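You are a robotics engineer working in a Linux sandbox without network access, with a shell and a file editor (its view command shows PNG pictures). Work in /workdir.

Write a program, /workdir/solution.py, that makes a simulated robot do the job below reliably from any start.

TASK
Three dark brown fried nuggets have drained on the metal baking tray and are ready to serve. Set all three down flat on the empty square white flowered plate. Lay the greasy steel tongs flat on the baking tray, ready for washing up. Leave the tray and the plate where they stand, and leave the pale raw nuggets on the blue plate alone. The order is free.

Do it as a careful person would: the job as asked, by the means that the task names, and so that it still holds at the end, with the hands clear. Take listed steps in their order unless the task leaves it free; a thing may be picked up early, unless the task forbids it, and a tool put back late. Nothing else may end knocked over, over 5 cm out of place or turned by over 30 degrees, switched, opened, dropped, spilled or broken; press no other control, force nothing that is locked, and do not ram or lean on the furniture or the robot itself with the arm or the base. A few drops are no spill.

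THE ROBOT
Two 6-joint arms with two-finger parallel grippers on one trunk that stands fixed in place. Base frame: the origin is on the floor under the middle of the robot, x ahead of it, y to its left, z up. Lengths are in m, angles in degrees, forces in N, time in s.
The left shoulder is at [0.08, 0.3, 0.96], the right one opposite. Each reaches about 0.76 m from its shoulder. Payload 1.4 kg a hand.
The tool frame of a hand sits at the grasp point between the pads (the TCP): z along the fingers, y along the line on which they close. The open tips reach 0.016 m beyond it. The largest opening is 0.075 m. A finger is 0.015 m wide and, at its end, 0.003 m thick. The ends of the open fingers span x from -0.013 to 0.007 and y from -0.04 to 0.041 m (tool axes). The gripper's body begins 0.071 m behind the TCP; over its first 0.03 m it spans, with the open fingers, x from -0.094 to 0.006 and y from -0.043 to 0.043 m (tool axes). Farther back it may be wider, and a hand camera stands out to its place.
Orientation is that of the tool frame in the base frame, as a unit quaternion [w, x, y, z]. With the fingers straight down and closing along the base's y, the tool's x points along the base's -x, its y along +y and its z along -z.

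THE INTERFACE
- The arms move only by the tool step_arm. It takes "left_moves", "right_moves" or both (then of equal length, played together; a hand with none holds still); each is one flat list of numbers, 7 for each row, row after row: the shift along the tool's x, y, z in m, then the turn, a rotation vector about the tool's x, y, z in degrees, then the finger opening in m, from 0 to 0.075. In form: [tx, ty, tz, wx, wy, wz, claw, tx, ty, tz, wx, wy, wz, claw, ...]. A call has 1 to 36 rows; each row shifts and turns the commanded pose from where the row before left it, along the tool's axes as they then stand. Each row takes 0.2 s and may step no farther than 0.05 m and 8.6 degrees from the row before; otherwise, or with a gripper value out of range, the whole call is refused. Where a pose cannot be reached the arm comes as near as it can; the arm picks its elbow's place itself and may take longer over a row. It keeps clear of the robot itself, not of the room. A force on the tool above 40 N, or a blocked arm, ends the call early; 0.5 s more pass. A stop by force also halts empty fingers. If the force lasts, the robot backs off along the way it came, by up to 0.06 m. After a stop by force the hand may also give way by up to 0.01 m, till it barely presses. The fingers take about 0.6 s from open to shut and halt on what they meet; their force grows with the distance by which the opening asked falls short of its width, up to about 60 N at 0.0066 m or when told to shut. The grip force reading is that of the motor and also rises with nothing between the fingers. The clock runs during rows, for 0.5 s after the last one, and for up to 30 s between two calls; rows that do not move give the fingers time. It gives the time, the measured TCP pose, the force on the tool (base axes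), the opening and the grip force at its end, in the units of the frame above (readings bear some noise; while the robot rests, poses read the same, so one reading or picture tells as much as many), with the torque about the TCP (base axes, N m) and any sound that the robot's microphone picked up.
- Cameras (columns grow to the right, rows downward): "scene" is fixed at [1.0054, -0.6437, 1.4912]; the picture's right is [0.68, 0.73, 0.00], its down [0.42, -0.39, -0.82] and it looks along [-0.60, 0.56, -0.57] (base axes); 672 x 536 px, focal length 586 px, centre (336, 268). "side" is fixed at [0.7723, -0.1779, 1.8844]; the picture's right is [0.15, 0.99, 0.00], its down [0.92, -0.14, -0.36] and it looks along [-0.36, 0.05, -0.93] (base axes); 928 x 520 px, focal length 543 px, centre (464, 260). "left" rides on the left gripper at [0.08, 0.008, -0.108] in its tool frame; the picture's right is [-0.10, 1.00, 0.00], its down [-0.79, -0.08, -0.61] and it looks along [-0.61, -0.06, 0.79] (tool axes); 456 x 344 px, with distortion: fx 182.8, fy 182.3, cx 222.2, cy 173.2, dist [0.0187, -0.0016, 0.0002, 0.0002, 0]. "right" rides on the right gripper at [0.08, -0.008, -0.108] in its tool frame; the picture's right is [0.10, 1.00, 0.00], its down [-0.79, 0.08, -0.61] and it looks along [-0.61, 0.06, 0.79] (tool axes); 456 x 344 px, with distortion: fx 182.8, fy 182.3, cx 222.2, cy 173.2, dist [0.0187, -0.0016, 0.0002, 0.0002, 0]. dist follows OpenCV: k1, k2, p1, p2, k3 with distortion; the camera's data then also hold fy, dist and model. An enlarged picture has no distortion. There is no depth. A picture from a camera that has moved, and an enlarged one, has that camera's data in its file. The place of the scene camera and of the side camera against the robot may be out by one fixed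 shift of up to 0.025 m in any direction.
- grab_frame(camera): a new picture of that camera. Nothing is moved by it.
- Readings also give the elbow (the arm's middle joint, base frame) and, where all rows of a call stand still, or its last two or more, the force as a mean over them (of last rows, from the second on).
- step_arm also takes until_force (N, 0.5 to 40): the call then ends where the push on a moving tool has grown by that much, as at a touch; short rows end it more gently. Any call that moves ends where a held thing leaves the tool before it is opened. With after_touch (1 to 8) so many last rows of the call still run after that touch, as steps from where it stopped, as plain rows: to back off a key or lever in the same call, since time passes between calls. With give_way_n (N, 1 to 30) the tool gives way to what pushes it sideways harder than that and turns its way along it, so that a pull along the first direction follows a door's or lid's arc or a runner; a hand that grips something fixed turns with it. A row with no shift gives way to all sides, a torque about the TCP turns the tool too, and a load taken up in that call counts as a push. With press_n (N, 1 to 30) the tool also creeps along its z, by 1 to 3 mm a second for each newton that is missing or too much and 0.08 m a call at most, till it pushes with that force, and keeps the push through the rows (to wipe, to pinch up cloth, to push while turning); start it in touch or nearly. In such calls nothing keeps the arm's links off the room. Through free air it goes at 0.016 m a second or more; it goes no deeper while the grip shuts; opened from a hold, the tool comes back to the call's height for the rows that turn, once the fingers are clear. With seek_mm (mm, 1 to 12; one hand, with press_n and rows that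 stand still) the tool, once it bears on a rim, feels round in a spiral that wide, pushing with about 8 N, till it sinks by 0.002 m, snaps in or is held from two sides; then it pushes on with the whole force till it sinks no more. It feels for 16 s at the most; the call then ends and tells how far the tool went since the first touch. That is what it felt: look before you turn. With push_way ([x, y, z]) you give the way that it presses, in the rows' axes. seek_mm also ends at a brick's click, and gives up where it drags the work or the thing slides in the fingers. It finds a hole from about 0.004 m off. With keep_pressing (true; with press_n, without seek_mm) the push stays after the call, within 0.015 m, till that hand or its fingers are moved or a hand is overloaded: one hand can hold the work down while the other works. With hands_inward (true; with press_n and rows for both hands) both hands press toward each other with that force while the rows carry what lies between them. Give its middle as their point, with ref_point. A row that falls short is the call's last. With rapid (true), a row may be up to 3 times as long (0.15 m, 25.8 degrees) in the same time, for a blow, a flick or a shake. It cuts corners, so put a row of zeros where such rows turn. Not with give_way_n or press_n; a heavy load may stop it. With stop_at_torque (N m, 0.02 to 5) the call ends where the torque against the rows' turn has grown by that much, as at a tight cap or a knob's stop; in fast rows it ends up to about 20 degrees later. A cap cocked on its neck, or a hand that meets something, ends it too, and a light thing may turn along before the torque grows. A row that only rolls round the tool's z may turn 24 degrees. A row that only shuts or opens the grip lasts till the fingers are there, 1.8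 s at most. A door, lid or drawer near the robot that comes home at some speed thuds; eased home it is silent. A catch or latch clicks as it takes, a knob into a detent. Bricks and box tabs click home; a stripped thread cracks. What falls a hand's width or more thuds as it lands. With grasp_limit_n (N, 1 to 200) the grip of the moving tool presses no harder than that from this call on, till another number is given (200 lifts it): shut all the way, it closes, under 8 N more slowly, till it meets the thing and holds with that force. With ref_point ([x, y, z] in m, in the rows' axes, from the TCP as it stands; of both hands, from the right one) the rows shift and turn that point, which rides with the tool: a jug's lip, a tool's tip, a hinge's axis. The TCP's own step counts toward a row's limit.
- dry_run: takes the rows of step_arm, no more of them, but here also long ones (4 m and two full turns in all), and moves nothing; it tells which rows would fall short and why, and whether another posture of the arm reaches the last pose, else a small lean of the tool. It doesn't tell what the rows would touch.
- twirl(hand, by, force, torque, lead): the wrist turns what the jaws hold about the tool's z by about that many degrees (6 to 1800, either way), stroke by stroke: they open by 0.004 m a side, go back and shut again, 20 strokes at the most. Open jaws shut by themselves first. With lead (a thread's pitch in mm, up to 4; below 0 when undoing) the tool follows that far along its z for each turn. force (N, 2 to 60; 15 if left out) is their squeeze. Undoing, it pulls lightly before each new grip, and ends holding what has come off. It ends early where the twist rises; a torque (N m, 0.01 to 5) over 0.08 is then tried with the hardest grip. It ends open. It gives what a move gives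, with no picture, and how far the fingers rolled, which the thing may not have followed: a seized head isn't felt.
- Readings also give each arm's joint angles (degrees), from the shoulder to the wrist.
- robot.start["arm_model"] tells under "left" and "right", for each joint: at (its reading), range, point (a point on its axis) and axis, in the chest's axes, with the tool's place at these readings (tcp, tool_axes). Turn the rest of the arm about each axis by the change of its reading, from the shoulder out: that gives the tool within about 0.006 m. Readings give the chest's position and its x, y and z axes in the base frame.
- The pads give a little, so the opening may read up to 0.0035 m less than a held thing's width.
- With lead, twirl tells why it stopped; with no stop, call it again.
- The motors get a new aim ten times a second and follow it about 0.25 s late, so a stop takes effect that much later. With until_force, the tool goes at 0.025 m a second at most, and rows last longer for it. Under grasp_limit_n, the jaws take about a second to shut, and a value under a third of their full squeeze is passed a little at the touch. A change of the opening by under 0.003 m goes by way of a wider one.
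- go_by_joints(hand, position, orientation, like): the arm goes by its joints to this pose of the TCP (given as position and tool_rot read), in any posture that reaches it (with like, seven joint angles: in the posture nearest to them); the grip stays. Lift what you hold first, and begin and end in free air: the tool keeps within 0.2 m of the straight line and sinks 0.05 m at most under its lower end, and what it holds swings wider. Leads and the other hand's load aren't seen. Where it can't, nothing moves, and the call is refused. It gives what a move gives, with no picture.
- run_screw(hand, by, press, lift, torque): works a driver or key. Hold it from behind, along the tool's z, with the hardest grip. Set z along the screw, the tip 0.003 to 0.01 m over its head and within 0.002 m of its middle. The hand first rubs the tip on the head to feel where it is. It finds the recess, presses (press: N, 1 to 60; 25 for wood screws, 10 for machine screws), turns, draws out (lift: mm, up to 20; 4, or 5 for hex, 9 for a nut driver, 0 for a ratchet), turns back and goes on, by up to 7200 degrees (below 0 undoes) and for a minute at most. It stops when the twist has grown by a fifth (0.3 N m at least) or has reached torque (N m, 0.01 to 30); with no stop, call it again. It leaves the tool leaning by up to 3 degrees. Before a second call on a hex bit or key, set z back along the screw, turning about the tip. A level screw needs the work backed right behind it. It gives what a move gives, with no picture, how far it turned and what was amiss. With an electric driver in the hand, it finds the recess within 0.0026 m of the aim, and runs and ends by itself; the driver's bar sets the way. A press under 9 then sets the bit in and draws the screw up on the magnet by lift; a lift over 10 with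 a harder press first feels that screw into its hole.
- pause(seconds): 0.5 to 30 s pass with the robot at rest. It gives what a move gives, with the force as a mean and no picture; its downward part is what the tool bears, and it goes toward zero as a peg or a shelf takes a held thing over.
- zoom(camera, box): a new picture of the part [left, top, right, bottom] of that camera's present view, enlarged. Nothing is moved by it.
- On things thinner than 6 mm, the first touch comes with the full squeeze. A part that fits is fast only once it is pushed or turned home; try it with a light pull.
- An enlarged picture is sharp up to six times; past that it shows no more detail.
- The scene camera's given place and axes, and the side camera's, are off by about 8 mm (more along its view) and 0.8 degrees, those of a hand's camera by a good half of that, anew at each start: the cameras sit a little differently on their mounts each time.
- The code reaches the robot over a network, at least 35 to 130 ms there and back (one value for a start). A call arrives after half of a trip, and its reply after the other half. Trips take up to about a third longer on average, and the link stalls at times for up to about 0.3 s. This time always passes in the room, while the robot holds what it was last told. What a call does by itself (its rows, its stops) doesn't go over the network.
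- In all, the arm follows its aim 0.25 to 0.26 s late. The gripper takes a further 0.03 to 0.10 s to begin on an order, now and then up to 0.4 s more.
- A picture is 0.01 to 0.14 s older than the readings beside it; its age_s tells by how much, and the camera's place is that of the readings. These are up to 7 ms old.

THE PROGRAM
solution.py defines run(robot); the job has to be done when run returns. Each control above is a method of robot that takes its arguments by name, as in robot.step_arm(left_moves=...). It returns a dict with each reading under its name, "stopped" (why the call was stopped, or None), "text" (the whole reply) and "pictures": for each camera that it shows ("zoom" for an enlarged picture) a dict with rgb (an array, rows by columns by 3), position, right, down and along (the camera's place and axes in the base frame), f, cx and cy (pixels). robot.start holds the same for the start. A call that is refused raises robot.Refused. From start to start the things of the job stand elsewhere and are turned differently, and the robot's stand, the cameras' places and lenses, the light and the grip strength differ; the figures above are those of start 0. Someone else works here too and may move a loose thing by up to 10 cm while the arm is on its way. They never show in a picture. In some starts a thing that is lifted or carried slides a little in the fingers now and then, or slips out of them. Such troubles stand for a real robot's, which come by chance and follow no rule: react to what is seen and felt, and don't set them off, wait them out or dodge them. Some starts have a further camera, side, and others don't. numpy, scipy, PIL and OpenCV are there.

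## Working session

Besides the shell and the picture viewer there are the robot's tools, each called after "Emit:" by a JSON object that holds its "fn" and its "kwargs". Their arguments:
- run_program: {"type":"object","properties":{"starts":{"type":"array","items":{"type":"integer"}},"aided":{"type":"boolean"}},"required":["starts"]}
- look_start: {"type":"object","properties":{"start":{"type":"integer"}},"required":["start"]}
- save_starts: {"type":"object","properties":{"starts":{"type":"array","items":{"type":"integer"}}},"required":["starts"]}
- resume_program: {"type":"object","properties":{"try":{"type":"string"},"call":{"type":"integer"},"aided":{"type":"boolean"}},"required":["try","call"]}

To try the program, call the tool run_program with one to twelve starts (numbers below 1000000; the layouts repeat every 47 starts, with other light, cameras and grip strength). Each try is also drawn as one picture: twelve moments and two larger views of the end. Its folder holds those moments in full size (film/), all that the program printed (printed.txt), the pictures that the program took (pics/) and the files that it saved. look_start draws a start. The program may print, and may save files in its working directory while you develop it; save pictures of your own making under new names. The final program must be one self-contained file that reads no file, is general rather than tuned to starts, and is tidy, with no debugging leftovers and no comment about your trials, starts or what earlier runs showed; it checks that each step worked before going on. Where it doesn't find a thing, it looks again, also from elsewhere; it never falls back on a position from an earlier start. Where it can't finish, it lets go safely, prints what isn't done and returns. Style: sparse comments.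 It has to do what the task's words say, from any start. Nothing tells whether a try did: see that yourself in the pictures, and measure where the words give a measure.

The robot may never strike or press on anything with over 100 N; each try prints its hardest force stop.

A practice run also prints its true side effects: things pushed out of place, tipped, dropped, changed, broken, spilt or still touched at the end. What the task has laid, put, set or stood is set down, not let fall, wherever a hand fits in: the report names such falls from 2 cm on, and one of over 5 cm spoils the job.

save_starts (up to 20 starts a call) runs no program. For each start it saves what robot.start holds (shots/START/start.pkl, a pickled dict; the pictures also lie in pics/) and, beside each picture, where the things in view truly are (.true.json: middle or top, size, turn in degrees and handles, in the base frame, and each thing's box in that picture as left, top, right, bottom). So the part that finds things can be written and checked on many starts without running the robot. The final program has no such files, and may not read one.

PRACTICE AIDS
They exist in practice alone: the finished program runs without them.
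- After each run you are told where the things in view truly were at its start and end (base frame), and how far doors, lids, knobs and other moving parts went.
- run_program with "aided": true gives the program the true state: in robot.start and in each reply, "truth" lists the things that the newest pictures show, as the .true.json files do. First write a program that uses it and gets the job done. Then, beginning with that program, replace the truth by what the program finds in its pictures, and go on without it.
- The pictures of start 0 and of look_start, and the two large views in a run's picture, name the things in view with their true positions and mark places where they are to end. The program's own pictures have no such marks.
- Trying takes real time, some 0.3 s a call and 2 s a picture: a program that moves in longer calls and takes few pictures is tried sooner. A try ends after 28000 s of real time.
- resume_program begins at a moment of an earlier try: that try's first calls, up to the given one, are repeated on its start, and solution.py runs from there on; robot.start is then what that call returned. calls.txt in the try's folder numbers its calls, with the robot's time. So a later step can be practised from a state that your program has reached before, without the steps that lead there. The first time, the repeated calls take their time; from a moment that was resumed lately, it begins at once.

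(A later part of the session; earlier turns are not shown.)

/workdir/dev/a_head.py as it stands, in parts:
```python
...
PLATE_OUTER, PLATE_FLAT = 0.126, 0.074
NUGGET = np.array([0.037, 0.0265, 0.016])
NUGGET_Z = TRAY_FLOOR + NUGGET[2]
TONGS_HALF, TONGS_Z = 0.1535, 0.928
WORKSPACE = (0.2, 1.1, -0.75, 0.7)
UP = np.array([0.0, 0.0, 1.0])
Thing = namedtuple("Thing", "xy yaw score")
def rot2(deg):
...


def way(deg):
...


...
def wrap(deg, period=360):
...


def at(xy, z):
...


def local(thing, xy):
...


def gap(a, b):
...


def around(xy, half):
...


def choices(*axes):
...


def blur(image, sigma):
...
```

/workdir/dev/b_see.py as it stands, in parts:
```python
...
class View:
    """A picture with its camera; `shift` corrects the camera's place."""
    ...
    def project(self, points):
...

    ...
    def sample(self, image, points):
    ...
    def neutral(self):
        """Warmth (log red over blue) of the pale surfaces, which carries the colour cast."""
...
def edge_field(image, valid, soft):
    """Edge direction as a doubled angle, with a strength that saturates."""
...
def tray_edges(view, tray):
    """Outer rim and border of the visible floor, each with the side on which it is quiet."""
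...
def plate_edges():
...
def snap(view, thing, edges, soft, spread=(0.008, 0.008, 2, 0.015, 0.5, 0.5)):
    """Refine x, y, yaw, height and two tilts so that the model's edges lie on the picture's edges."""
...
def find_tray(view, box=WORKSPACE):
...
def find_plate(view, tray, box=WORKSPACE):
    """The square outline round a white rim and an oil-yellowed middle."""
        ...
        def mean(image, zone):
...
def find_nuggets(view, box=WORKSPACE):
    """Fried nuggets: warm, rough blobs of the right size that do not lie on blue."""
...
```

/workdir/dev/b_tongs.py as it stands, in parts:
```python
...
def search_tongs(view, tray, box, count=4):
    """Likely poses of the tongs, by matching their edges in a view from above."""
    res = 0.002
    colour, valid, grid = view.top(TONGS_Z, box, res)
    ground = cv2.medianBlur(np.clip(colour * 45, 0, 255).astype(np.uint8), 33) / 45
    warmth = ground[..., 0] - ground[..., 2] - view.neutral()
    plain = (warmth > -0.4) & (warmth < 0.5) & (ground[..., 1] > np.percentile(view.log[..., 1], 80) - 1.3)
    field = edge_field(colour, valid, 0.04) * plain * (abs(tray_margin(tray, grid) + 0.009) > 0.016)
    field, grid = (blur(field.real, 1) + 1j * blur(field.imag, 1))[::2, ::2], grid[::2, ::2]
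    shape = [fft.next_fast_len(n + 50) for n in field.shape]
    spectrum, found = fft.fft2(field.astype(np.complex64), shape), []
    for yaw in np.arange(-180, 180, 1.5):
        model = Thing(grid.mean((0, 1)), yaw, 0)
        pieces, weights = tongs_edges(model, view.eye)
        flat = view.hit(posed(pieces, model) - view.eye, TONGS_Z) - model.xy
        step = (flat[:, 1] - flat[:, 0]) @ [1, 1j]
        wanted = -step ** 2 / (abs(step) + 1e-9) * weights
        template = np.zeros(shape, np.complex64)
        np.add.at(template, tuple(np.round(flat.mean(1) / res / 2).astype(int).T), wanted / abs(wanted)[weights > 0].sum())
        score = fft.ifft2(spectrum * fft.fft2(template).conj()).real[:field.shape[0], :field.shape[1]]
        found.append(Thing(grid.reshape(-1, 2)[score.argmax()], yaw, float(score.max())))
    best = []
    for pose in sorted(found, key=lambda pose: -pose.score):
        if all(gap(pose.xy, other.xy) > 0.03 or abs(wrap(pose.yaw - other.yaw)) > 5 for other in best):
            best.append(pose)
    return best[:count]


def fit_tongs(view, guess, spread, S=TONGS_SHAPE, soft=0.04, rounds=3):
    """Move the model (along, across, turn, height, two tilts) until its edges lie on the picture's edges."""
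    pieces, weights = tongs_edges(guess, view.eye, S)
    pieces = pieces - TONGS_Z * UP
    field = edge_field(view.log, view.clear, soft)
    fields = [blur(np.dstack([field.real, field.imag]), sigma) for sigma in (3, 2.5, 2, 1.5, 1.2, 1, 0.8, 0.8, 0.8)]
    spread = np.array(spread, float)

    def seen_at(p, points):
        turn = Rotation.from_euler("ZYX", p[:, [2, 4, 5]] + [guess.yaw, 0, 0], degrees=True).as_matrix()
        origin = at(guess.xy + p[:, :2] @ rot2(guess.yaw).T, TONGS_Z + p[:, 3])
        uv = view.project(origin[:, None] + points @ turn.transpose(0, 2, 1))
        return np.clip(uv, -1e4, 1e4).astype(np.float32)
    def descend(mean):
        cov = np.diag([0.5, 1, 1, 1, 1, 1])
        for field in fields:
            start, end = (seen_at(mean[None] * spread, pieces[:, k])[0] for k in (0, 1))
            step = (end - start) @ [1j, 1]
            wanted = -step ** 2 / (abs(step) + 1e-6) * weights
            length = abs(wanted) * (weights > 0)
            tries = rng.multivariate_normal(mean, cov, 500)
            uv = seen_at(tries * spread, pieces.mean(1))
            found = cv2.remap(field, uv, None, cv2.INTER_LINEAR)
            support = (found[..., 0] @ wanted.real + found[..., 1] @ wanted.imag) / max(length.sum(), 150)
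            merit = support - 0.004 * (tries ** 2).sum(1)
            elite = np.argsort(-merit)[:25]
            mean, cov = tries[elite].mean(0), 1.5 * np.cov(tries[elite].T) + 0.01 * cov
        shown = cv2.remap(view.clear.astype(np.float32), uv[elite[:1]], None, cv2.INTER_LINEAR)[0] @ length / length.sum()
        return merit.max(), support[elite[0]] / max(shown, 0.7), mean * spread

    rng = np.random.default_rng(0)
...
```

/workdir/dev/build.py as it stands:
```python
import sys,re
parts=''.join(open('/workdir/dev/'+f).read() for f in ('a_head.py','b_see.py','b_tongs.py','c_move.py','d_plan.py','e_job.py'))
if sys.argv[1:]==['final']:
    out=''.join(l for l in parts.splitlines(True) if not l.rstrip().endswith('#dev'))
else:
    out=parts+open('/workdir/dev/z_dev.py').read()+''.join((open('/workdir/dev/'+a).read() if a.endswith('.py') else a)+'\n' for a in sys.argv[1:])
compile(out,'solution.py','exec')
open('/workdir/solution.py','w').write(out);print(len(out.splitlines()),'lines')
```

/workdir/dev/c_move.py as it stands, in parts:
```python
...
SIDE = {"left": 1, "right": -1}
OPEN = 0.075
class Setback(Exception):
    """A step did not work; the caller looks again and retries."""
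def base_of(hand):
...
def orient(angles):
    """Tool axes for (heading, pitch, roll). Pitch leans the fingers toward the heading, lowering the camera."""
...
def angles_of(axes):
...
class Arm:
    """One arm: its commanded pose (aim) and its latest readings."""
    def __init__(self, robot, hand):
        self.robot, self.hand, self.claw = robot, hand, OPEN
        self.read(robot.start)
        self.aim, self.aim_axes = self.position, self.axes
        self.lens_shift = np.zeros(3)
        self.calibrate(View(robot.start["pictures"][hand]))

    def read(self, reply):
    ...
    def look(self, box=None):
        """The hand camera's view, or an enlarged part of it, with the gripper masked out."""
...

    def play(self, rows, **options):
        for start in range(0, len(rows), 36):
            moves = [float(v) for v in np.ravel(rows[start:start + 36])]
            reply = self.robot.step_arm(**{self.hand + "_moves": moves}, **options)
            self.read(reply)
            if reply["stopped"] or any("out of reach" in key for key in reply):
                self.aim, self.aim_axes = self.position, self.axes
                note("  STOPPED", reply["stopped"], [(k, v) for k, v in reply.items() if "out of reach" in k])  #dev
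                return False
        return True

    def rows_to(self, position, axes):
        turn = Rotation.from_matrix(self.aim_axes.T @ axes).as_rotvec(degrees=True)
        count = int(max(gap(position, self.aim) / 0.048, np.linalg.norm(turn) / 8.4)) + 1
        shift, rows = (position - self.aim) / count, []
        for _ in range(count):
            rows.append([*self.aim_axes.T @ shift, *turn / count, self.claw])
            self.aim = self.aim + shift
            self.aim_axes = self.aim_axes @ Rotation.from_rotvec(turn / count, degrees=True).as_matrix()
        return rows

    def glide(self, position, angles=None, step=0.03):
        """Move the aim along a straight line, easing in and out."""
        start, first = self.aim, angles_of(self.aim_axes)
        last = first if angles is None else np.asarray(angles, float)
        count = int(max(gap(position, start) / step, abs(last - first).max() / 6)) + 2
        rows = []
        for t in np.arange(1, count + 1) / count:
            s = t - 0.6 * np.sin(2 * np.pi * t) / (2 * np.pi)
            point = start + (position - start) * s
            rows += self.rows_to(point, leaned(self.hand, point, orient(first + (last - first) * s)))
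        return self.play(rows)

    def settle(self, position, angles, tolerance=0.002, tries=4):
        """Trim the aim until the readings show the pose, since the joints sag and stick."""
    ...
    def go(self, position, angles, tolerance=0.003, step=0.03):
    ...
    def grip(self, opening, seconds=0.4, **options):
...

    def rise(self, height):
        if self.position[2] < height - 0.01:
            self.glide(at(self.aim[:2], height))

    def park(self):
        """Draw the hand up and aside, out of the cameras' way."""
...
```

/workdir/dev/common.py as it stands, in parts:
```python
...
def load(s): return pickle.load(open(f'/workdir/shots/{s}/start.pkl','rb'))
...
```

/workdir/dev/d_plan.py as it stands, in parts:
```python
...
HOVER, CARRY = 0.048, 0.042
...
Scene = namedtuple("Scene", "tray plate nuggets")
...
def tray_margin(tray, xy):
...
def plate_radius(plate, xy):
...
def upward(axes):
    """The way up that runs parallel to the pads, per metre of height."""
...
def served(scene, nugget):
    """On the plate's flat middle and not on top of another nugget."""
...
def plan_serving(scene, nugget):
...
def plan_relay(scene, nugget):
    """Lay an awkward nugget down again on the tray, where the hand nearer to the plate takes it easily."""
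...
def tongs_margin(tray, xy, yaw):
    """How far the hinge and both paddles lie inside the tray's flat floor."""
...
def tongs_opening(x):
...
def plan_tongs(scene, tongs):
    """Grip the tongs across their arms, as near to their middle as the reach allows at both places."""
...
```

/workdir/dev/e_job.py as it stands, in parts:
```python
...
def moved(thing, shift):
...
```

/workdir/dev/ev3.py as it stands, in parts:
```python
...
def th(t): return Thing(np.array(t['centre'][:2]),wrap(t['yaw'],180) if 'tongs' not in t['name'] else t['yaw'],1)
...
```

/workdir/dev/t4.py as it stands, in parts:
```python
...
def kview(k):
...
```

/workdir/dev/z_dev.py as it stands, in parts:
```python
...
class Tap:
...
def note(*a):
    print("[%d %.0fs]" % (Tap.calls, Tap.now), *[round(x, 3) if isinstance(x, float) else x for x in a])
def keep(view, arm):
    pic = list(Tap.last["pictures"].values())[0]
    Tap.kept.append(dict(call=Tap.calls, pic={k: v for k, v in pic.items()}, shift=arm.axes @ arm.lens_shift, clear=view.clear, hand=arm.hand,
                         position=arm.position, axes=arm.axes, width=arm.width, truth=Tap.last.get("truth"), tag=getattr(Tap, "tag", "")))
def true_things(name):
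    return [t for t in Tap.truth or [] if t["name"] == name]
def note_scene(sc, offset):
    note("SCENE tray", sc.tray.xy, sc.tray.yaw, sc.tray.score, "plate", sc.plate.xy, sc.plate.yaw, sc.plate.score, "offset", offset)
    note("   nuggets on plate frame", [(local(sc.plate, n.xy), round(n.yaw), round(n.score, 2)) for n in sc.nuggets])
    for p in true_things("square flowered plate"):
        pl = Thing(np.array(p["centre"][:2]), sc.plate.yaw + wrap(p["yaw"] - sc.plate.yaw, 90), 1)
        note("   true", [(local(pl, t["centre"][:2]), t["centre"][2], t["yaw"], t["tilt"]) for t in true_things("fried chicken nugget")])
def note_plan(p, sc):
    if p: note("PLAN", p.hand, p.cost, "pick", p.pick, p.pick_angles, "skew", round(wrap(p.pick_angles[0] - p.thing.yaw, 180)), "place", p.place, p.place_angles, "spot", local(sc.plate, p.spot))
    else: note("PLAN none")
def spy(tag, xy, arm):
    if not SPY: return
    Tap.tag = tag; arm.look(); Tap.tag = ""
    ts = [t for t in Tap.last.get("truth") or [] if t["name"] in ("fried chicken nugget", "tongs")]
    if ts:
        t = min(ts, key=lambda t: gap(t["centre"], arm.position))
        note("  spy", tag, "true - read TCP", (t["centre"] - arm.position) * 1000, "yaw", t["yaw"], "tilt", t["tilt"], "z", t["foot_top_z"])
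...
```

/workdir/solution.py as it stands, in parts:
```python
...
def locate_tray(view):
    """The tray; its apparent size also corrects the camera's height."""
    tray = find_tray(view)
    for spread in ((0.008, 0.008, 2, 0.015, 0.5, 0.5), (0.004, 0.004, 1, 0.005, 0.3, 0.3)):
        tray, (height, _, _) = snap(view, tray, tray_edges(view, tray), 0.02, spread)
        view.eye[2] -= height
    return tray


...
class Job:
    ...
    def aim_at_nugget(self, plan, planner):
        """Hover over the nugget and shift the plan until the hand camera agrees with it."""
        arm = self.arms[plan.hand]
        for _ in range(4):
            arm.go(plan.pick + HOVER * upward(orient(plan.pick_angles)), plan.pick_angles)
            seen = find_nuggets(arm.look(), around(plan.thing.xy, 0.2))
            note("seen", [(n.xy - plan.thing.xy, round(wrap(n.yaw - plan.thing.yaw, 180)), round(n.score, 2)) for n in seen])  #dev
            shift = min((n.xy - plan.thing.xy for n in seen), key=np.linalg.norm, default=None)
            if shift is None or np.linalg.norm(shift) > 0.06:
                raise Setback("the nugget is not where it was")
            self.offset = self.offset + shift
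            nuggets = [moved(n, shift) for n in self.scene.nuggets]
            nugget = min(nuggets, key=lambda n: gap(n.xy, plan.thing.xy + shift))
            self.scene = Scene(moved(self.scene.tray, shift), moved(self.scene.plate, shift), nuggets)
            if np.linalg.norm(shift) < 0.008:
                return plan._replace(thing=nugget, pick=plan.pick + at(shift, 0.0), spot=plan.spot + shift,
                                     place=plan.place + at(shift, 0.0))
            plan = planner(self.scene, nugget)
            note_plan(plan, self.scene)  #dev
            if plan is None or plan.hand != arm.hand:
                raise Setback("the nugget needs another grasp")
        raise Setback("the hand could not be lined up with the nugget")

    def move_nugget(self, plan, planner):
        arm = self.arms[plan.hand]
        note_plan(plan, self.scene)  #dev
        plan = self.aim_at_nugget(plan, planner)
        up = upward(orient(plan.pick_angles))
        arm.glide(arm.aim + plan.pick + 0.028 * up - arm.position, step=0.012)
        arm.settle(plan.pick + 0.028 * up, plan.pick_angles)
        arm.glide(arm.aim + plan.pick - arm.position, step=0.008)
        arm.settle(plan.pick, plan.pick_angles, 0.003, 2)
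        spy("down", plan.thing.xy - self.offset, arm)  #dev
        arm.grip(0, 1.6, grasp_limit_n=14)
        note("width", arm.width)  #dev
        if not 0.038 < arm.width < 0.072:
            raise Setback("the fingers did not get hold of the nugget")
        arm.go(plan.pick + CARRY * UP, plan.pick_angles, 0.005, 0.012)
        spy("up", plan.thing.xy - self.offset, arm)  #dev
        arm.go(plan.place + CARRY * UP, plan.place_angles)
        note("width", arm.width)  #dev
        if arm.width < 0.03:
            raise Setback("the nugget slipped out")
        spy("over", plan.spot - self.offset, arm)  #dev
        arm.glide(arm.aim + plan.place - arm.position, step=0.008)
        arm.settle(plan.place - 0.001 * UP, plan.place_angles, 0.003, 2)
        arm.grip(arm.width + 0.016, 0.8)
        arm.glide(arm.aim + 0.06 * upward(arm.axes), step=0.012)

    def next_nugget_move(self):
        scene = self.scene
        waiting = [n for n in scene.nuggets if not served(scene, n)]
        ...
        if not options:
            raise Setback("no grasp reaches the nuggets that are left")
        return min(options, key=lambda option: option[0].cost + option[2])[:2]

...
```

View /workdir/view/a.png

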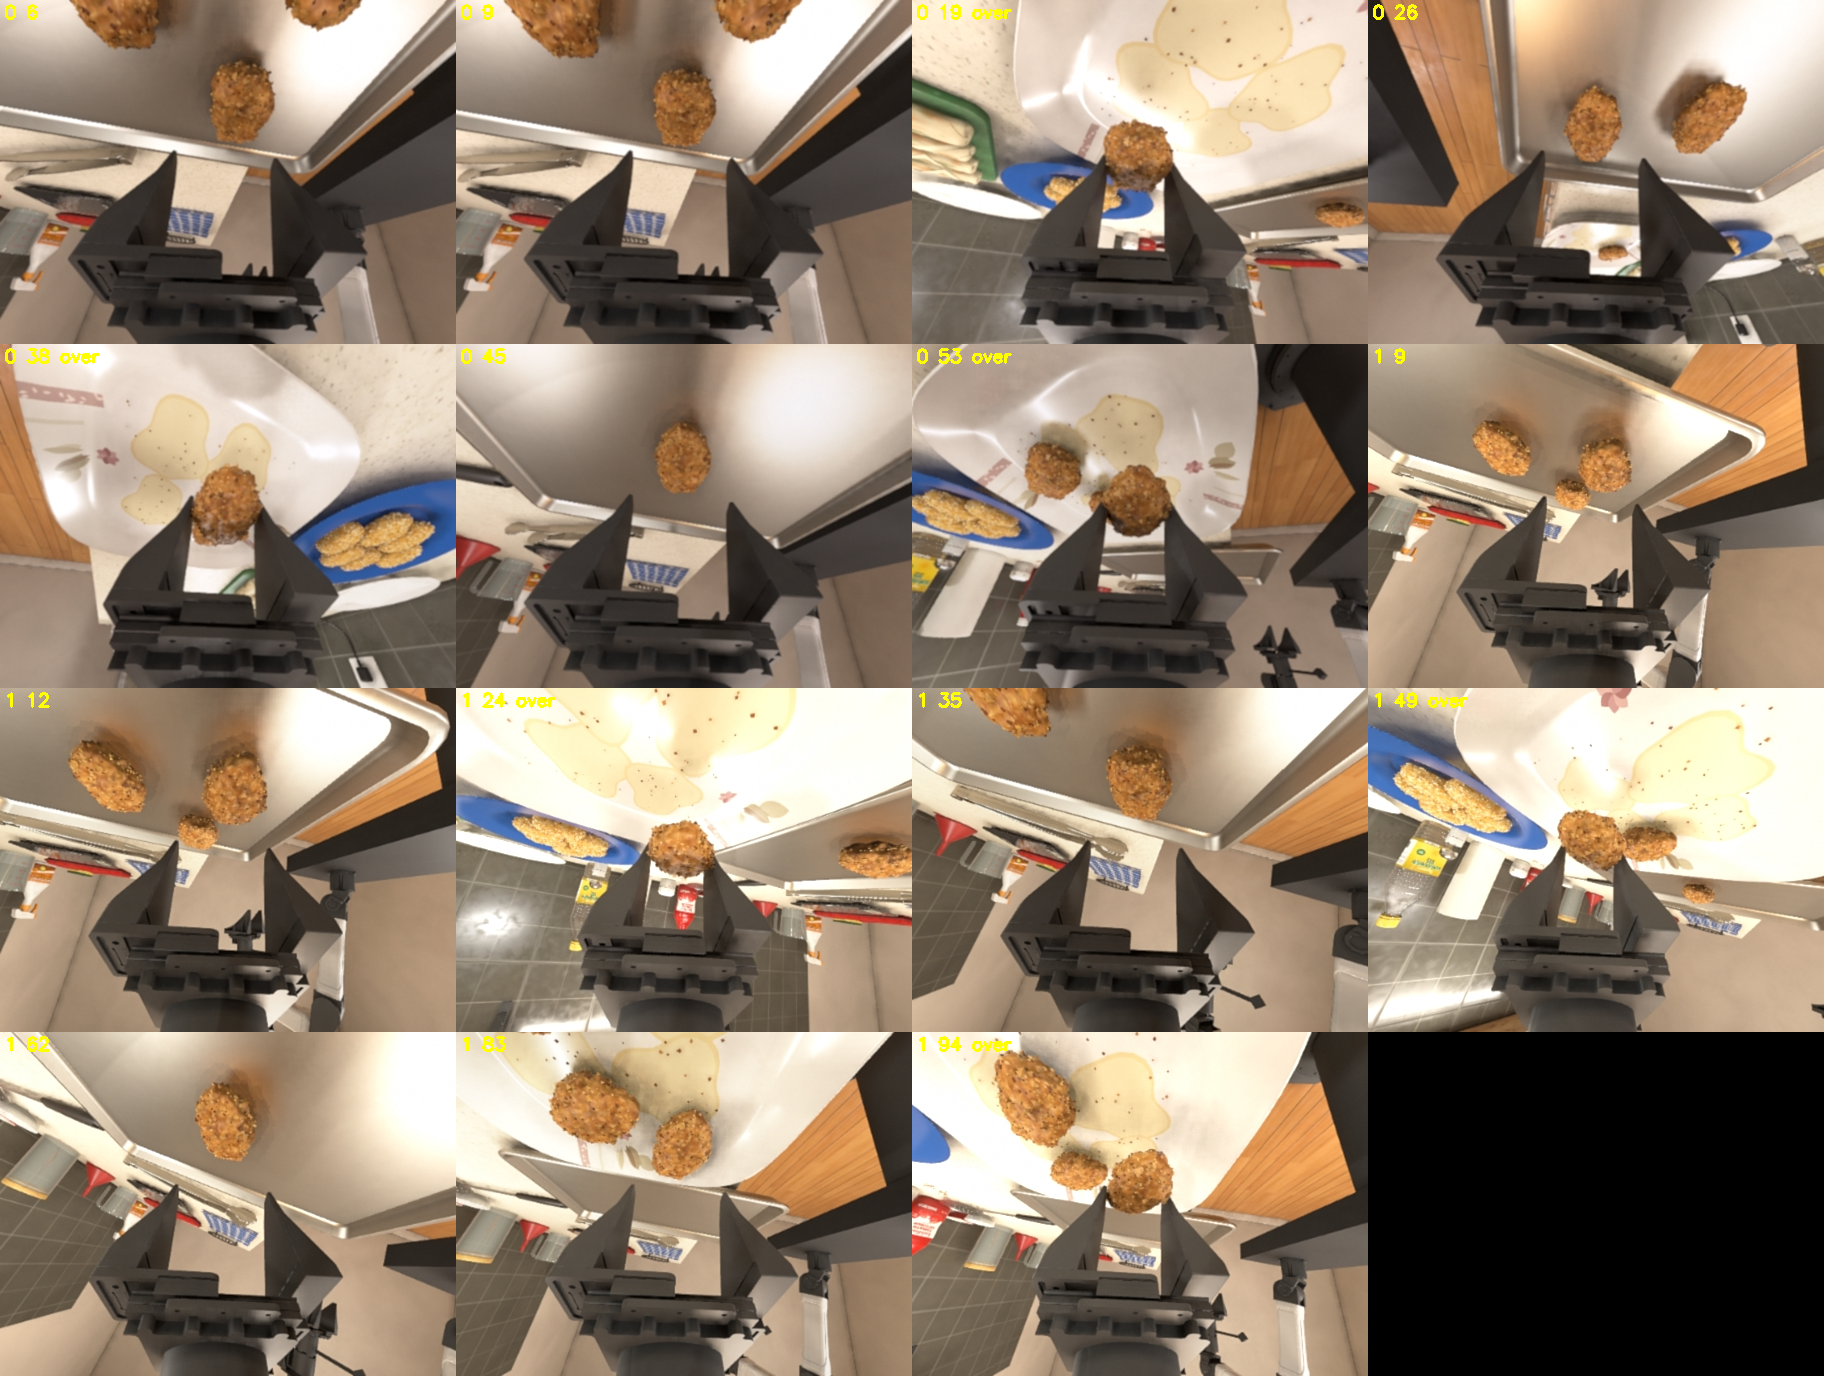

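```bash
cd /workdir/dev; cat >> b_see.py <<'E'


def track_nuggets(view, nuggets):
    """Shift and score of each known nugget in a hand camera's view; the first one leads."""
    rows, cols = np.gradient(blur(view.log[..., 1], 0.7))
    a, b, c = blur(cols * cols, 2.2), blur(rows * rows, 2.2), blur(cols * rows, 2.2)
    rough = np.sqrt(np.maximum((a + b) / 2 - np.hypot((a - b) / 2, c), 0))
    crust = np.clip((blur(view.warm, 1.3) - view.neutral() - 0.4) / 0.2, 0, 1) * np.clip(rough / 0.015 - 0.6, 0, 1)
    crust = crust * view.clear
    circle = np.array([way(a) for a in range(0, 360, 12)])

    def fit(nugget, shifts, inner, outer):
        frame = np.diag(NUGGET)
        frame[:2] = rot2(nugget.yaw) @ frame[:2]
        middles = at(nugget.xy + shifts, NUGGET_Z)
        sight = np.linalg.solve(frame, (middles - view.eye).T).T
        across = np.cross(sight, UP)
        plane = np.stack([across, np.cross(across, sight)], 1)
        outline = circle @ (plane / np.linalg.norm(plane, axis=-1, keepdims=True)) @ frame.T
        inside, outside = (middles[:, None] + np.hstack([r * outline for r in radii]) for radii in (inner, outer))
        seen = [np.maximum(view.sample(view.clear, points).mean(1), 0.5) for points in (inside, outside)]
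        return view.sample(crust, inside).mean(1) / seen[0] - view.sample(crust, outside).mean(1) / seen[1]

    coarse, fine = choices(*[np.arange(-0.064, 0.065, 0.004)] * 2), choices(*[np.arange(-0.012, 0.0125, 0.001)] * 2)
    support = np.maximum([fit(n, coarse, (0.4, 0.7), (1.35,)) for n in nuggets], 0) ** 2
    common = coarse[(support.sum(0) + 0.3 * support[0] - 60 * (coarse ** 2).sum(1)).argmax()]
    scores = np.array([fit(n, common + fine, (0.7, 0.8, 0.9), (1.1, 1.2, 1.3)) for n in nuggets])
    return common + fine[scores.argmax(1)], scores.max(1)
E
cat > t8.py <<'E'
from t4 import *
ims=[];L=[]
for d in sorted(glob.glob('../runs/009_*')):
  for k in pickle.load(open(f'{d}/kept.pkl','rb')):
    if k['tag']:continue
    v=kview(k);N=sorted([th(t) for t in get(k['truth'],'fried chicken nugget')],key=lambda n:gap(n.xy,k['position'][:2]))
    for e in ([0,0],[.03,-.02],[-.04,.03]):
        t0=time.time();sh,sc=track_nuggets(v,[moved(n,np.array(e)) if 0 else n._replace(xy=n.xy+e) for n in N]);print(k['call'],((sh+e)*1000).round().tolist(),sc,'%.2f'%(time.time()-t0))
    f=find_nuggets(v,around(N[0].xy,.2));print('   find',[((n.xy-N[0].xy)*1000).round().tolist() for n in f if gap(n.xy,N[0].xy)<.04])
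E
python3 t8.py
```

```text
6 [[1.0, 2.0], [0.0, 7.0], [-3.0, 7.0]] [0.909 0.691 0.338] 0.35
6 [[1.0, 2.0], [0.0, 7.0], [-3.0, 7.0]] [0.909 0.691 0.338] 0.34
6 [[1.0, 2.0], [0.0, 7.0], [-3.0, 7.0]] [0.909 0.691 0.338] 0.32
   find [[1.0, 3.0]]
9 [[2.0, 2.0], [-2.0, 6.0], [2.0, 6.0]] [0.902 0.463 0.75 ] 0.20
9 [[2.0, 2.0], [-2.0, 6.0], [2.0, 6.0]] [0.902 0.463 0.75 ] 0.20
9 [[2.0, 2.0], [-2.0, 6.0], [2.0, 6.0]] [0.902 0.463 0.75 ] 0.20
   find [[2.0, 2.0]]
26 [[0.0, -1.0], [-5.0, 1.0], [-16.0, -8.0]] [0.886 0.838 0.   ] 0.20
26 [[0.0, -1.0], [-5.0, 1.0], [-14.0, -12.0]] [0.886 0.838 0.   ] 0.20
26 [[0.0, -1.0], [-5.0, 1.0], [-16.0, -10.0]] [0.886 0.838 0.   ] 0.20
   find [[-0.0, -1.0]]
45 [[1.0, 5.0], [-12.0, -12.0], [-12.0, -12.0]] [0.899 0.    0.   ] 0.20
45 [[1.0, 5.0], [-14.0, -12.0], [-14.0, -12.0]] [0.899 0.    0.   ] 0.20
45 [[1.0, 5.0], [-16.0, -10.0], [-16.0, -10.0]] [0.899 0.    0.   ] 0.20
   find [[0.0, 4.0]]
9 [[-4.0, 16.0], [-2.0, 8.0], [-2.0, 19.0]] [0.766 0.893 0.777] 0.20
9 [[-4.0, 16.0], [-2.0, 8.0], [-2.0, 19.0]] [0.766 0.893 0.777] 0.20
9 [[-4.0, 16.0], [-2.0, 8.0], [-2.0, 19.0]] [0.766 0.893 0.777] 0.20
   find [[-0.0, 15.0]]
12 [[-4.0, 13.0], [-2.0, 14.0], [-3.0, 6.0]] [0.821 0.766 0.911] 0.20
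12 [[-4.0, 13.0], [-2.0, 14.0], [-3.0, 6.0]] [0.821 0.766 0.911] 0.21
12 [[-4.0, 13.0], [-2.0, 14.0], [-3.0, 6.0]] [0.821 0.766 0.911] 0.20
   find [[-4.0, 12.0]]
35 [[-4.0, 4.0], [-7.0, 9.0], [-16.0, 4.0]] [0.854 0.766 0.   ] 0.20
35 [[-4.0, 4.0], [-7.0, 9.0], [-14.0, 4.0]] [0.854 0.766 0.   ] 0.25
35 [[-4.0, 4.0], [-7.0, 9.0], [-16.0, 2.0]] [0.854 0.766 0.   ] 0.21
   find [[-3.0, 5.0]]
62 [[-3.0, 8.0], [-12.0, -8.0], [-12.0, -8.0]] [0.89 0.   0.  ] 0.20
62 [[-3.0, 8.0], [-14.0, -8.0], [-14.0, -8.0]] [0.89 0.   0.  ] 0.21
62 [[-3.0, 8.0], [-20.0, -2.0], [-20.0, -2.0]] [0.89 0.   0.  ] 0.21
   find [[-3.0, 5.0]]
83 [[0.0, 12.0], [1.0, 5.0], [11.0, 16.0]] [0.816 0.924 0.003] 0.23
83 [[0.0, 12.0], [1.0, 5.0], [11.0, 16.0]] [0.816 0.924 0.003] 0.21
83 [[0.0, 12.0], [1.0, 5.0], [11.0, 16.0]] [0.816 0.924 0.003] 0.20
   find [[-1.0, 10.0]]
```

```bash
cd /workdir/dev; python3 - <<'E'
import re
s=open('b_tongs.py').read()
s=s.replace("""    field = edge_field(colour, valid, 0.04) * plain * (abs(tray_margin(tray, grid) + 0.009) > 0.016)
""","""    margin = tray_margin(tray, grid)
    plain = cv2.erode((plain | (margin > -0.03)).astype(np.uint8), np.ones((9, 9)))
    field = edge_field(colour, valid, 0.04) * plain * (abs(margin + 0.009) > 0.016)
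""")
s=s.replace("""        shown = cv2.remap(view.clear.astype(np.float32), uv[elite[:1]], None, cv2.INTER_LINEAR)[0] @ length / length.sum()
        return merit.max(), support[elite[0]] / max(shown, 0.7), mean * spread
""","""        shown = cv2.remap(view.clear.astype(np.float32), uv[elite[:1]], None, cv2.INTER_LINEAR)[0] * length
        each = found[elite[0], :, 0] * wanted.real + found[elite[0], :, 1] * wanted.imag
        scores = [each[part].sum() / max(shown[part].sum(), 0.7 * length[part].sum(), 50) for part in (left, ~left)]
        return merit.max() + min(scores), min(np.mean(scores), 1.2 * min(scores)), mean * spread
""")
s=s.replace("""    pieces = pieces - TONGS_Z * UP
""","""    pieces, left = pieces - TONGS_Z * UP, pieces[:, 0, 1] > 0
""")
open('b_tongs.py','w').write(s)

s=open('c_move.py').read()
a=s.index("    def play(");b=s.index("    def rows_to(")
s=s[:a]+'''    def play(self, rows, **options):
        for start in range(0, len(rows), 36):
            moves = [float(v) for v in np.ravel(rows[start:start + 36])]
            reply = self.robot.step_arm(**{self.hand + "_moves": moves}, **options)
            self.read(reply)
            if reply["stopped"] or any("out of reach" in key for key in reply):
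                self.aim, self.aim_axes = self.position, self.axes
                note("  STOPPED", reply["stopped"], [(k, v) for k, v in reply.items() if "out of reach" in k])  #dev
                if reply["stopped"]:
                    raise Setback(f"the {self.hand} hand was stopped: {reply['stopped']}")
                return

'''+s[b:]
s=s.replace("        return self.play(rows)\n","        self.play(rows)\n")
s=s.replace('''    def rise(self, height):''','''    def sink(self, position, angles, tries=2):
        """Go the last stretch slowly, keeping the trim that the aim has."""
        self.glide(self.aim + position - self.position, angles_of(self.aim_axes) + angles - angles_of(self.axes), 0.008)
        self.settle(position, angles, 0.003, tries)

    def rise(self, height):''')
s+='''
    def overlook(self):
        """Hold the camera high, looking across the counter."""
        side = SIDE[self.hand]
        self.glide(at(self.aim[:2], 1.15), step=0.04)
        self.glide(at(base_of(self.hand) + [0.4, 0.06 * side], 1.2), (-80 * side, 12, 25 * side), 0.04)
'''
open('c_move.py','w').write(s)
E
cat > e_job.py <<'E'


# ---------------------------------------------------------------- the job

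SURE_SHIFT = 0.022


def moved(thing, shift, turn=0):
    return thing._replace(xy=thing.xy + shift, yaw=thing.yaw + turn)


def locate_tray(view, tilt=0.5):
    """The tray; its apparent size also corrects the camera's height."""
    tray = find_tray(view)
    for spread in ((0.008, 0.008, 2, 0.015, tilt, tilt), (0.004, 0.004, 1, 0.005, 0.6 * tilt, 0.6 * tilt)):
        tray, (height, _, _) = snap(view, tray, tray_edges(view, tray), 0.02, spread)
        view.eye[2] -= height
    return tray


def snap_plate(view, plate):
    return snap(view, plate, plate_edges(), 0.01, (0.006, 0.006, 3, 0.003, 0.1, 0.1))[0]


class Job:
    def __init__(self, robot):
        self.robot = robot
        self.arms = {hand: Arm(robot, hand) for hand in SIDE}
        self.mounts = {name: np.zeros(3) for name in ("side", "scene") if name in robot.start["pictures"]}
        self.scene = None
        self.doubt = None

    def picture(self, camera, box=None):
        if camera in self.arms:
            return self.arms[camera].look(box)
        if box is None:
            view = View(self.robot.grab_frame(camera=camera)["pictures"][camera], self.mounts[camera])
        else:
            view = View(self.robot.zoom(camera=camera, box=box)["pictures"]["zoom"], self.mounts[camera])
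        keep(view, None, camera, self.mounts[camera])  #dev
        return view

    def views(self):
        """One view after another, from more and more places, all lined up on the tray."""
        first = None
        for lookout in ([], ["left"], ["right"]):
            for arm in self.arms.values():
                arm.park()
            for hand in lookout:
                self.arms[hand].overlook()
            for camera in [*self.mounts, *lookout]:
                view = self.picture(camera)
                eye = view.eye.copy()
                tray = locate_tray(view, 2.5 if camera in lookout else 0.5)
                note("view", lookout, camera, tray)  #dev
                if tray.score < 0.25 or first and gap(tray.xy, first.xy) > 0.08:
                    continue
                first = first or tray
                view.eye[:2] += first.xy - tray.xy
                if camera in self.mounts:
                    self.mounts[camera] = self.mounts[camera] + view.eye - eye
                yield camera, view, first

    def correct(self, shift):
        """The hands' cameras have shown the fixed cameras to be off by this much."""
        self.mounts = {camera: mount + at(shift, 0.0) for camera, mount in self.mounts.items()}
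        tray, plate, nuggets = self.scene
        self.scene = Scene(moved(tray, shift), moved(plate, shift), [moved(n, shift) for n in nuggets])

    def survey(self):
        tray, plates, nuggets = None, [], []
        for _, view, tray in self.views():
            plates.append(snap_plate(view, find_plate(view, tray)))
            for nugget in find_nuggets(view):
                if nugget.score > 0.55 and all(gap(nugget.xy, n.xy) > 0.035 or n.score < 0.72 for n in nuggets):
                    nuggets = [n for n in nuggets if gap(nugget.xy, n.xy) > 0.035] + [nugget]
            if max(p.score for p in plates) > 0.3 and sum(n.score > 0.72 for n in nuggets) >= 3:
                break
        if not plates or max(p.score for p in plates) < 0.2:
            raise Setback("the plate is not to be seen" if tray else "the tray is not to be seen")
        self.scene = Scene(tray, max(plates, key=lambda p: p.score), sorted(nuggets, key=lambda n: -n.score)[:3])
        if self.doubt and any(gap(n.xy, self.doubt[0]) < 0.008 for n in nuggets):
            self.correct(self.doubt[1])
        self.doubt = None
        note_scene(self.scene, self.mounts)  #dev

    def plate_shift(self):
        """How far the plate has been moved since the survey."""
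        view, old = self.picture(next(iter(self.mounts))), self.scene.plate
        new, still = (snap_plate(view, p) for p in (find_plate(view, self.scene.tray, around(old.xy, 0.27)), old))
        note("plate", new.xy - old.xy, new.score, still.xy - old.xy, still.score, old.score)  #dev
        new = new if new.score > max(still.score + 0.08, 0.6 * old.score) else still
        return (new.xy - old.xy) * (gap(new.xy, old.xy) > 0.01 and new.score > 0.6 * old.score)

    def aim_at_nugget(self, plan, planner):
        """Hover over the nugget and shift the plan until the hand camera agrees with it."""
        arm = self.arms[plan.hand]
        for _ in range(4):
            arm.go(plan.pick + HOVER * upward(orient(plan.pick_angles)), plan.pick_angles)
            others = [n for n in self.scene.nuggets if n is not plan.thing]
            shifts, scores = track_nuggets(arm.look(), [plan.thing] + others)
            shift, size = shifts[0], np.linalg.norm(shifts[0])
            note("seen", shifts.round(3).tolist(), scores)  #dev
            if scores[0] < 0.5:
                raise Setback("the nugget is not where it was")
            if size > SURE_SHIFT and (scores > 0.5).sum() < 2:
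                self.doubt = plan.thing.xy, shift
                raise Setback("the nugget may have been moved")
            self.correct(shift)
            nugget = min(self.scene.nuggets, key=lambda n: gap(n.xy, plan.thing.xy + shift))
            if size < 0.008:
                return plan._replace(thing=nugget, pick=plan.pick + at(shift, 0.0), place=plan.place + at(shift, 0.0))
            plan = planner(self.scene, nugget)
            note_plan(plan, self.scene)  #dev
            if plan is None or plan.hand != arm.hand:
                raise Setback("the nugget needs another grasp")
        raise Setback("the hand could not be lined up with the nugget")

    def descend(self, plan):
        arm = self.arms[plan.hand]
        arm.sink(plan.pick + 0.028 * upward(orient(plan.pick_angles)), plan.pick_angles, 4)
        arm.sink(plan.pick, plan.pick_angles)
        spy("down", arm)  #dev

    def let_go(self, arm, opening):
        arm.grip(opening, 1.0)
        arm.glide(arm.aim + 0.06 * upward(arm.axes), step=0.012)

    def carry(self, plan, opening, transfer):
        """Run the transfer of a gripped thing; if that fails, set the thing down where it came from."""
        arm = self.arms[plan.hand]
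        try:
            transfer(arm, plan)
        except Setback:
            if arm.width > 0.002:
                arm.glide(plan.pick + CARRY * UP, plan.pick_angles, 0.015)
                arm.sink(plan.pick, plan.pick_angles)
            raise
        finally:
            self.let_go(arm, opening)

    def transfer_nugget(self, arm, plan):
        arm.go(plan.pick + CARRY * UP, plan.pick_angles, 0.005, 0.012)
        spy("up", arm)  #dev
        arm.go(plan.place + CARRY * UP, plan.place_angles)
        place = plan.place
        if plate_radius(self.scene.plate, place[:2]) < PLATE_OUTER:
            place = place + at(self.plate_shift(), 0.0)
            if gap(place, plan.place) > 0:
                arm.go(place + CARRY * UP, plan.place_angles)
        note("width", arm.width)  #dev
        if arm.width < 0.02:
            raise Setback("the nugget slipped out")
        spy("over", arm)  #dev
        arm.sink(place - 0.001 * UP, plan.place_angles)

    def move_nugget(self, plan, planner):
        arm = self.arms[plan.hand]
        note_plan(plan, self.scene)  #dev
        plan = self.aim_at_nugget(plan, planner)
        self.descend(plan)
        arm.grip(0, 1.6, grasp_limit_n=14)
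        note("width", arm.width)  #dev
        if not 0.035 < arm.width < 0.072:
            self.let_go(arm, OPEN)
            raise Setback("the fingers did not get hold of the nugget")
        self.carry(plan, arm.width + 0.016, self.transfer_nugget)

    def nuggets_step(self):
        """Move one nugget on; true once all three are seen on the plate."""
        self.survey()
        scene = self.scene
        waiting = [n for n in scene.nuggets if not served(scene, n)]
        if not waiting:
            if len(scene.nuggets) < 3:
                raise Setback("a nugget is not to be seen")
            return True
        options = [(plan_serving(scene, n), plan_serving, 0) for n in waiting]
        if not any(plan and plan.cost < 6 for plan, _, _ in options):
            options += [(plan_relay(scene, n), plan_relay, 3) for n in waiting]
        options = [option for option in options if option[0]]
        if not options:
            raise Setback("no grasp reaches the nuggets that are left")
        self.move_nugget(*min(options, key=lambda option: option[0].cost + option[2])[:2])
        return False

    def enlarged(self, camera, view, tongs):
        ends = view.project(at(tongs.xy + choices((-0.2, 0.2), (-0.05, 0.05)) @ rot2(tongs.yaw).T, TONGS_Z))
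        size = np.array(view.clear.shape[::-1])
        half = size * min(max((np.ptp(ends, axis=0) / size).max(), 0.2), 1) / 2
        middle = np.clip(ends.mean(0), half, size - half)
        close = self.picture(camera, [int(v) for v in (*(middle - half), *(middle + half))])
        close.eye = view.eye
        return close

    def find_tongs(self):
        best = None
        for camera, view, tray in self.views():
            tilt = 2 if camera in self.arms else 0.5
            spread = (0.012, 0.004, 1.5, 0.003, tilt, tilt)
            box = (tray.xy[0] - 0.3, tray.xy[0] + 0.45, WORKSPACE[2] / 2, WORKSPACE[3])
            rough = max((fit_tongs(view, t, spread, rounds=2) for t in search_tongs(view, tray, box)), key=lambda t: t.score)
            tongs = fit_tongs(self.enlarged(camera, view, rough), rough, spread)
            note_tongs(camera, rough, tongs, tray)  #dev
            if best is None or tongs.score > best[1].score:
                best = tray, tongs
            if tongs.score > 0.45:
                break
        if best is None or best[1].score < 0.3:
            raise Setback("the tongs are not to be seen")
        self.scene = self.scene._replace(tray=best[0])
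        return best[1]

    def aim_at_tongs(self, plan):
        """Look at the near end of the tongs, then at the spot to grip, and follow what the hand camera shows."""
        arm = self.arms[plan.hand]
        for _ in range(4):
            tongs, ahead = plan.thing, way(plan.pick_angles[0])
            back = max(TONGS_HALF - 0.03 + (plan.pick[:2] - tongs.xy) @ ahead, 0)
            arm.go(plan.pick + at(-back * ahead, HOVER), plan.pick_angles)
            Tap.tag = "inspect"  #dev
            seen = fit_tongs(arm.look(), tongs, (0.025, 0.012, 3, 0.005, 1.5, 1.5), rounds=5)
            shift, turn = seen.xy - tongs.xy, wrap(seen.yaw - tongs.yaw)
            note("inspect", local(tongs, seen.xy), turn, seen.score, fit_tongs.rest)  #dev
            if seen.score < 0.3:
                raise Setback("the tongs are not where they were")
            if np.linalg.norm(shift) < SURE_SHIFT and abs(turn) < 7:
                self.scene = self.scene._replace(tray=moved(self.scene.tray, shift, turn))
            plan = plan_tongs(self.scene, seen)
            note_plan(plan, self.scene)  #dev
            if plan is None or plan.hand != arm.hand:
                raise Setback("the tongs need another grasp")
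            if np.linalg.norm(shift) < SURE_SHIFT and abs(turn) < 7:
                break
        arm.go(plan.pick + HOVER * UP, plan.pick_angles)
        Tap.tag = "hover"  #dev
        tongs = plan.thing
        seen = fit_tongs(arm.look(), tongs, (0.003, 0.008, 2, 0.005, 1.5, 1.5))
        aside = (seen.xy - tongs.xy + (rot2(seen.yaw - tongs.yaw) - np.eye(2)) @ (plan.pick[:2] - tongs.xy)) @ way(tongs.yaw + 90)
        note("hover", local(tongs, seen.xy), wrap(seen.yaw - tongs.yaw), seen.score, aside, fit_tongs.rest)  #dev
        if seen.score < 0.3 or abs(aside) > 0.015:
            raise Setback("the tongs are not where they were")
        shift = at(aside * way(tongs.yaw + 90), 0.0)
        return plan._replace(pick=plan.pick + shift, place=plan.place + shift)

    def transfer_tongs(self, arm, plan):
        overhang = (plan.thing.xy - plan.pick[:2]) @ way(plan.pick_angles[0])
        nose_up = np.array([0, 35 * overhang, 0])
        arm.go(plan.pick + CARRY * UP, plan.pick_angles + nose_up, 0.005, 0.012)
        spy("up", arm)  #dev
        arm.go(plan.place + CARRY * UP, plan.place_angles + nose_up, step=0.015)
        note("width", arm.width)  #dev
        spy("over", arm)  #dev
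        arm.sink(plan.place, plan.place_angles, 3)
        spy("laid", arm)  #dev

    def tongs_step(self):
        """Move the tongs on; true once they are seen lying on the tray's floor."""
        tongs = self.find_tongs()
        if tongs_margin(self.scene.tray, tongs.xy, tongs.yaw) > 0:
            return True
        plan = plan_tongs(self.scene, tongs)
        note_plan(plan, self.scene)  #dev
        if plan is None:
            raise Setback("no grasp reaches the tongs")
        arm, plan = self.arms[plan.hand], self.aim_at_tongs(plan)
        opening = tongs_opening(local(plan.thing, plan.pick[:2])[0])
        arm.grip(opening, 0.6, grasp_limit_n=200)
        self.descend(plan)
        for _ in range(8):
            before = arm.width
            arm.grip(0, 1.0)
            note("width", arm.width)  #dev
            if before - arm.width < 0.0008:
                break
        if not 0.002 < arm.width < 0.03:
            self.let_go(arm, opening)
            raise Setback("the fingers did not get hold of the tongs")
        self.carry(plan, opening, self.transfer_tongs)
        return False

    def repeat(self, step, tries):
        for _ in range(tries):
            try:
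                if step():
                    return True
            except Setback as trouble:
                print("Looking again:", trouble)
        return False


def run(robot):
    job = Job(robot)
    nuggets = job.repeat(job.nuggets_step, 14)
    tongs = job.repeat(job.tongs_step, 7)
    print(nuggets, tongs)
E
python3 - <<'E'
s=open('/workdir/dev/z_dev.py').read()
a=s.index("def keep(");b=s.index("def true_things")
s=s[:a]+'''def keep(view, arm, camera=None, shift=None):
    pic = list(Tap.last["pictures"].values())[0]
    d = dict(call=Tap.calls, pic={k: v for k, v in pic.items()}, clear=view.clear, truth=Tap.last.get("truth"), tag=getattr(Tap, "tag", ""))
    if arm: d.update(shift=arm.axes @ arm.lens_shift, hand=arm.hand, position=arm.position, axes=arm.axes, width=arm.width)
    else: d.update(shift=shift.copy(), tag=camera + ("_zoom" if "zoom" in Tap.last["pictures"] else ""), clear=None)
    Tap.tag = ""; Tap.kept.append(d)
def note_tongs(camera, rough, tongs, tray):
    note("TONGS", camera, "rough %.2f" % rough.score, local(tray, tongs.xy), tongs.yaw, tongs.score, "margin", float(tongs_margin(tray, tongs.xy, tongs.yaw)))
    for t in true_things("tongs"):
        for r in true_things("baking tray"):
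            r = Thing(np.array(r["centre"][:2]), wrap(r["yaw"], 180), 1); c = np.array(t["centre"][:2]) - 0.01 * way(t["yaw"] + 90)
            note("   true", local(r, c), t["yaw"], "tilt", t["tilt"], t["size"], t["foot_top_z"], "margin", float(tongs_margin(r, c, t["yaw"])))
'''+s[b:]
s=s.replace('def spy(tag, xy, arm):','def spy(tag, arm):').replace('"offset", offset)','"offset", list(offset.values())[0])')
s=s.replace('''"spot", local(sc.plate, p.spot))''','''"grip at", local(p.thing, p.pick[:2])[0])''')
open('/workdir/dev/z_dev.py','w').write(s)
E
cat > p2.py <<'E'
def PROBE(robot):
    job = Job(robot)
    job.survey()
    T = robot.start["truth"]
    tray = np.array([x for x in T if x["name"] == "baking tray"][0]["centre"][:2])
    job.correct(tray - job.scene.tray.xy)
    job.scene = job.scene._replace(nuggets=[])
    print(job.repeat(job.tongs_step, 3))
E
python3 -c "
import json;T=json.load(open('/workdir/shots/0/pics/000_scene.true.json'))['things'];print([t for t in T if t['name'] in('tongs','baking tray')])"
python3 build.py SPY=True
```

```text
[{'name': 'tongs', 'centre': [0.67, 0.15, 0.928], 'size': [0.307, 0.036, 0.03], 'yaw': 23.0, 'tilt': 1, 'foot_top_z': [0.91, 0.945], 'handles': [[0.639, 0.126, 0.927]], 'box': [460, 250, 661, 294]}, {'name': 'baking tray', 'centre': [0.5, -0.08, 0.923], 'size': [0.39, 0.27, 0.018], 'yaw': 0.0, 'tilt': 0, 'foot_top_z': [0.914, 0.932], 'box': [245, 215, 534, 393]}]
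1208 lines
```

Emit:
{"fn": "run_program", "kwargs": {"starts": [2], "aided": true}}

```text
start 2: the program ran to its end; ended at 234 s after 122 calls; force stops 0; side effects: none; picture: runs/011_start2/film.png
truly, at the start (base frame, m): fried chicken nugget middle [0.44, -0.18, 0.934], turned -90.0 degrees; nugget plate top [0.555, -0.41, 0.919], turned -90.0 degrees; fried chicken nugget middle [0.46, -0.08, 0.933], turned -90.0 degrees; fried chicken nugget middle [0.54, -0.15, 0.933], turned -90.0 degrees; tongs middle [0.565, 0.162, 0.928], turned -163.0 degrees; baking sheet top [0.55, -0.13, 0.918], turned 0.0 degrees; tea towel middle [0.549, 0.41, 0.917]; square flowered plate middle [0.555, -0.41, 0.929], turned -90.0 degrees; baking tray middle [0.55, -0.13, 0.923], turned 0.0 degrees; right cupboard door middle [0.472, -0.311, 0.513], turned to 0.0 degrees (shut 0.0, open 108.0); left cupboard door middle [0.472, 0.145, 0.513], turned to 0.0 degrees (shut 0.0, open 108.0)
truly, at the end (base frame, m): fried chicken nugget middle [0.525, -0.356, 0.935], turned -78.0 degrees; nugget plate top [0.558, -0.412, 0.919], turned -90.0 degrees; fried chicken nugget middle [0.594, -0.42, 0.934], turned -177.0 degrees; fried chicken nugget middle [0.514, -0.433, 0.934], turned -120.0 degrees; tongs middle [0.557, -0.116, 0.932], turned 156.0 degrees; baking sheet top [0.55, -0.129, 0.918], turned 0.0 degrees; tea towel middle [0.549, 0.41, 0.917]; square flowered plate middle [0.558, -0.412, 0.929], turned -90.0 degrees
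truly, parts that move: right cupboard door turns from 0 (shut) to 108 (open) degrees: 0 at the start, 0 to 0 on the way, 0 at the end; left cupboard door turns from 0 (shut) to 108 (open) degrees: 0 at the start, 0 to 0 on the way, 0 at the end; kitchen scale tare button slides from 0 (shut) to 2 (open) mm: -0 at the start, -0 to -0 on the way, -0 at the end
31,  0.056]), -69, 0.92), (array([-0.042, -0.021]), 68, 0.92), (array([ 0.036, -0.01 ]), 5, 0.89)]
[83 141s]    true [(array([-0.033,  0.056]), 0.935, -78.0, 0), (array([ 0.036, -0.008]), 0.934, -177.0, 0), (array([-0.044, -0.021]), 0.934, -120.0, 0)]
[84 141s] view [] side Thing(xy=array([ 0.563, -0.114]), yaw=-0.07356871354587863, score=0.6313227415084839)
[85 141s] TONGS side rough 0.53 [0.013 0.302] -163.518 0.612 margin -0.236
[85 141s] PLAN left 2.334 pick [0.512 0.169 0.931] [16.482 43.     0.   ] skew 0 place [ 0.507 -0.087  0.935] [-24.074  43.      0.   ] grip at 0.067
[87 164s]   settled 1 [-1.826  0.643 -1.024] [ 0.069 -0.374  0.096] aim [ 3.474 -0.957 -0.424]
[88 164s] inspect [0.01  0.021] -0.111 0.533 [ 0.009  1.802 -0.615]
[88 164s] PLAN left 2.334 pick [0.509 0.146 0.931] [16.372 43.     0.   ] skew 0 place [ 0.507 -0.087  0.935] [-24.074  43.      0.   ] grip at 0.067
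[89 174s]   settled 0 [ 1.053 -0.235 -0.124] [ 0.444 -0.08   0.357] aim [0. 0. 0.]
[90 174s] inspect [ 0.004 -0.002] -0.347 0.591 [0.012 1.951 2.147]
[90 174s] PLAN left 2.247 pick [0.526 0.153 0.931] [16.025 46.     0.   ] skew 0 place [ 0.523 -0.095  0.935] [-24.42  46.     0.  ] grip at 0.045
[95 189s]   settled 3 [ 0.395 -0.213  3.55 ] [ 0.029  0.325 -0.375] aim [-0.921  0.747  0.2  ]
[96 189s] hover [-0.006 -0.003] 0.548 0.386 -0.003 [0.009 1.406 0.418]
[98 193s]   settled 0 [-0.405 -0.83  -1.15 ] [-0.161  0.239  0.092] aim [-0.527  0.534  3.65 ]
[101 197s]   settled 1 [-0.705  0.87  -5.25 ] [ 0.023 -0.792 -0.218] aim [ -1.541  -0.057 -11.801]
[102 197s]   spy down true - read TCP [39.1  7.3 -8.4] yaw -163.0 tilt 1 z [0.91, 0.945]
[103 200s] width 0.011
[104 201s] width 0.011
[106 204s]   settled 1 [ 0.095 -0.23   1.35 ] [ 0.177  0.434 -0.109] aim [ 4.495 -2.33  16.95 ]
[107 204s]   spy up true - read TCP [ 36.9  17.2 -11.8] yaw -168.0 tilt 1 z [0.942, 0.979]
[110 211s]   settled 2 [ 0.197  2.71  -0.85 ] [ 0.419 -0.019 -0.094] aim [ 3.194 -7.18   8.4  ]
[110 211s] width 0.011
[111 211s]   spy over true - read TCP [ 38.7  -4.8 -14. ] yaw 151.0 tilt 1 z [0.946, 0.981]
[115 217s]   settled 2 [-3.803  3.11  -8.65 ] [-0.054 -1.299  0.683] aim [ -4.619   5.861 -21.901]
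[116 217s]   spy laid true - read TCP [ 37.7  -6.4 -11.8] yaw 151.0 tilt 2 z [0.914, 0.949]
[121 228s] view [] side Thing(xy=array([ 0.564, -0.113]), yaw=-0.32768971269174063, score=0.6210353374481201)
[122 228s] TONGS side rough 0.65 [0.011 0.023] 155.852 0.599 margin 0.008
True True
[122 228s] END cpu 61.028
```

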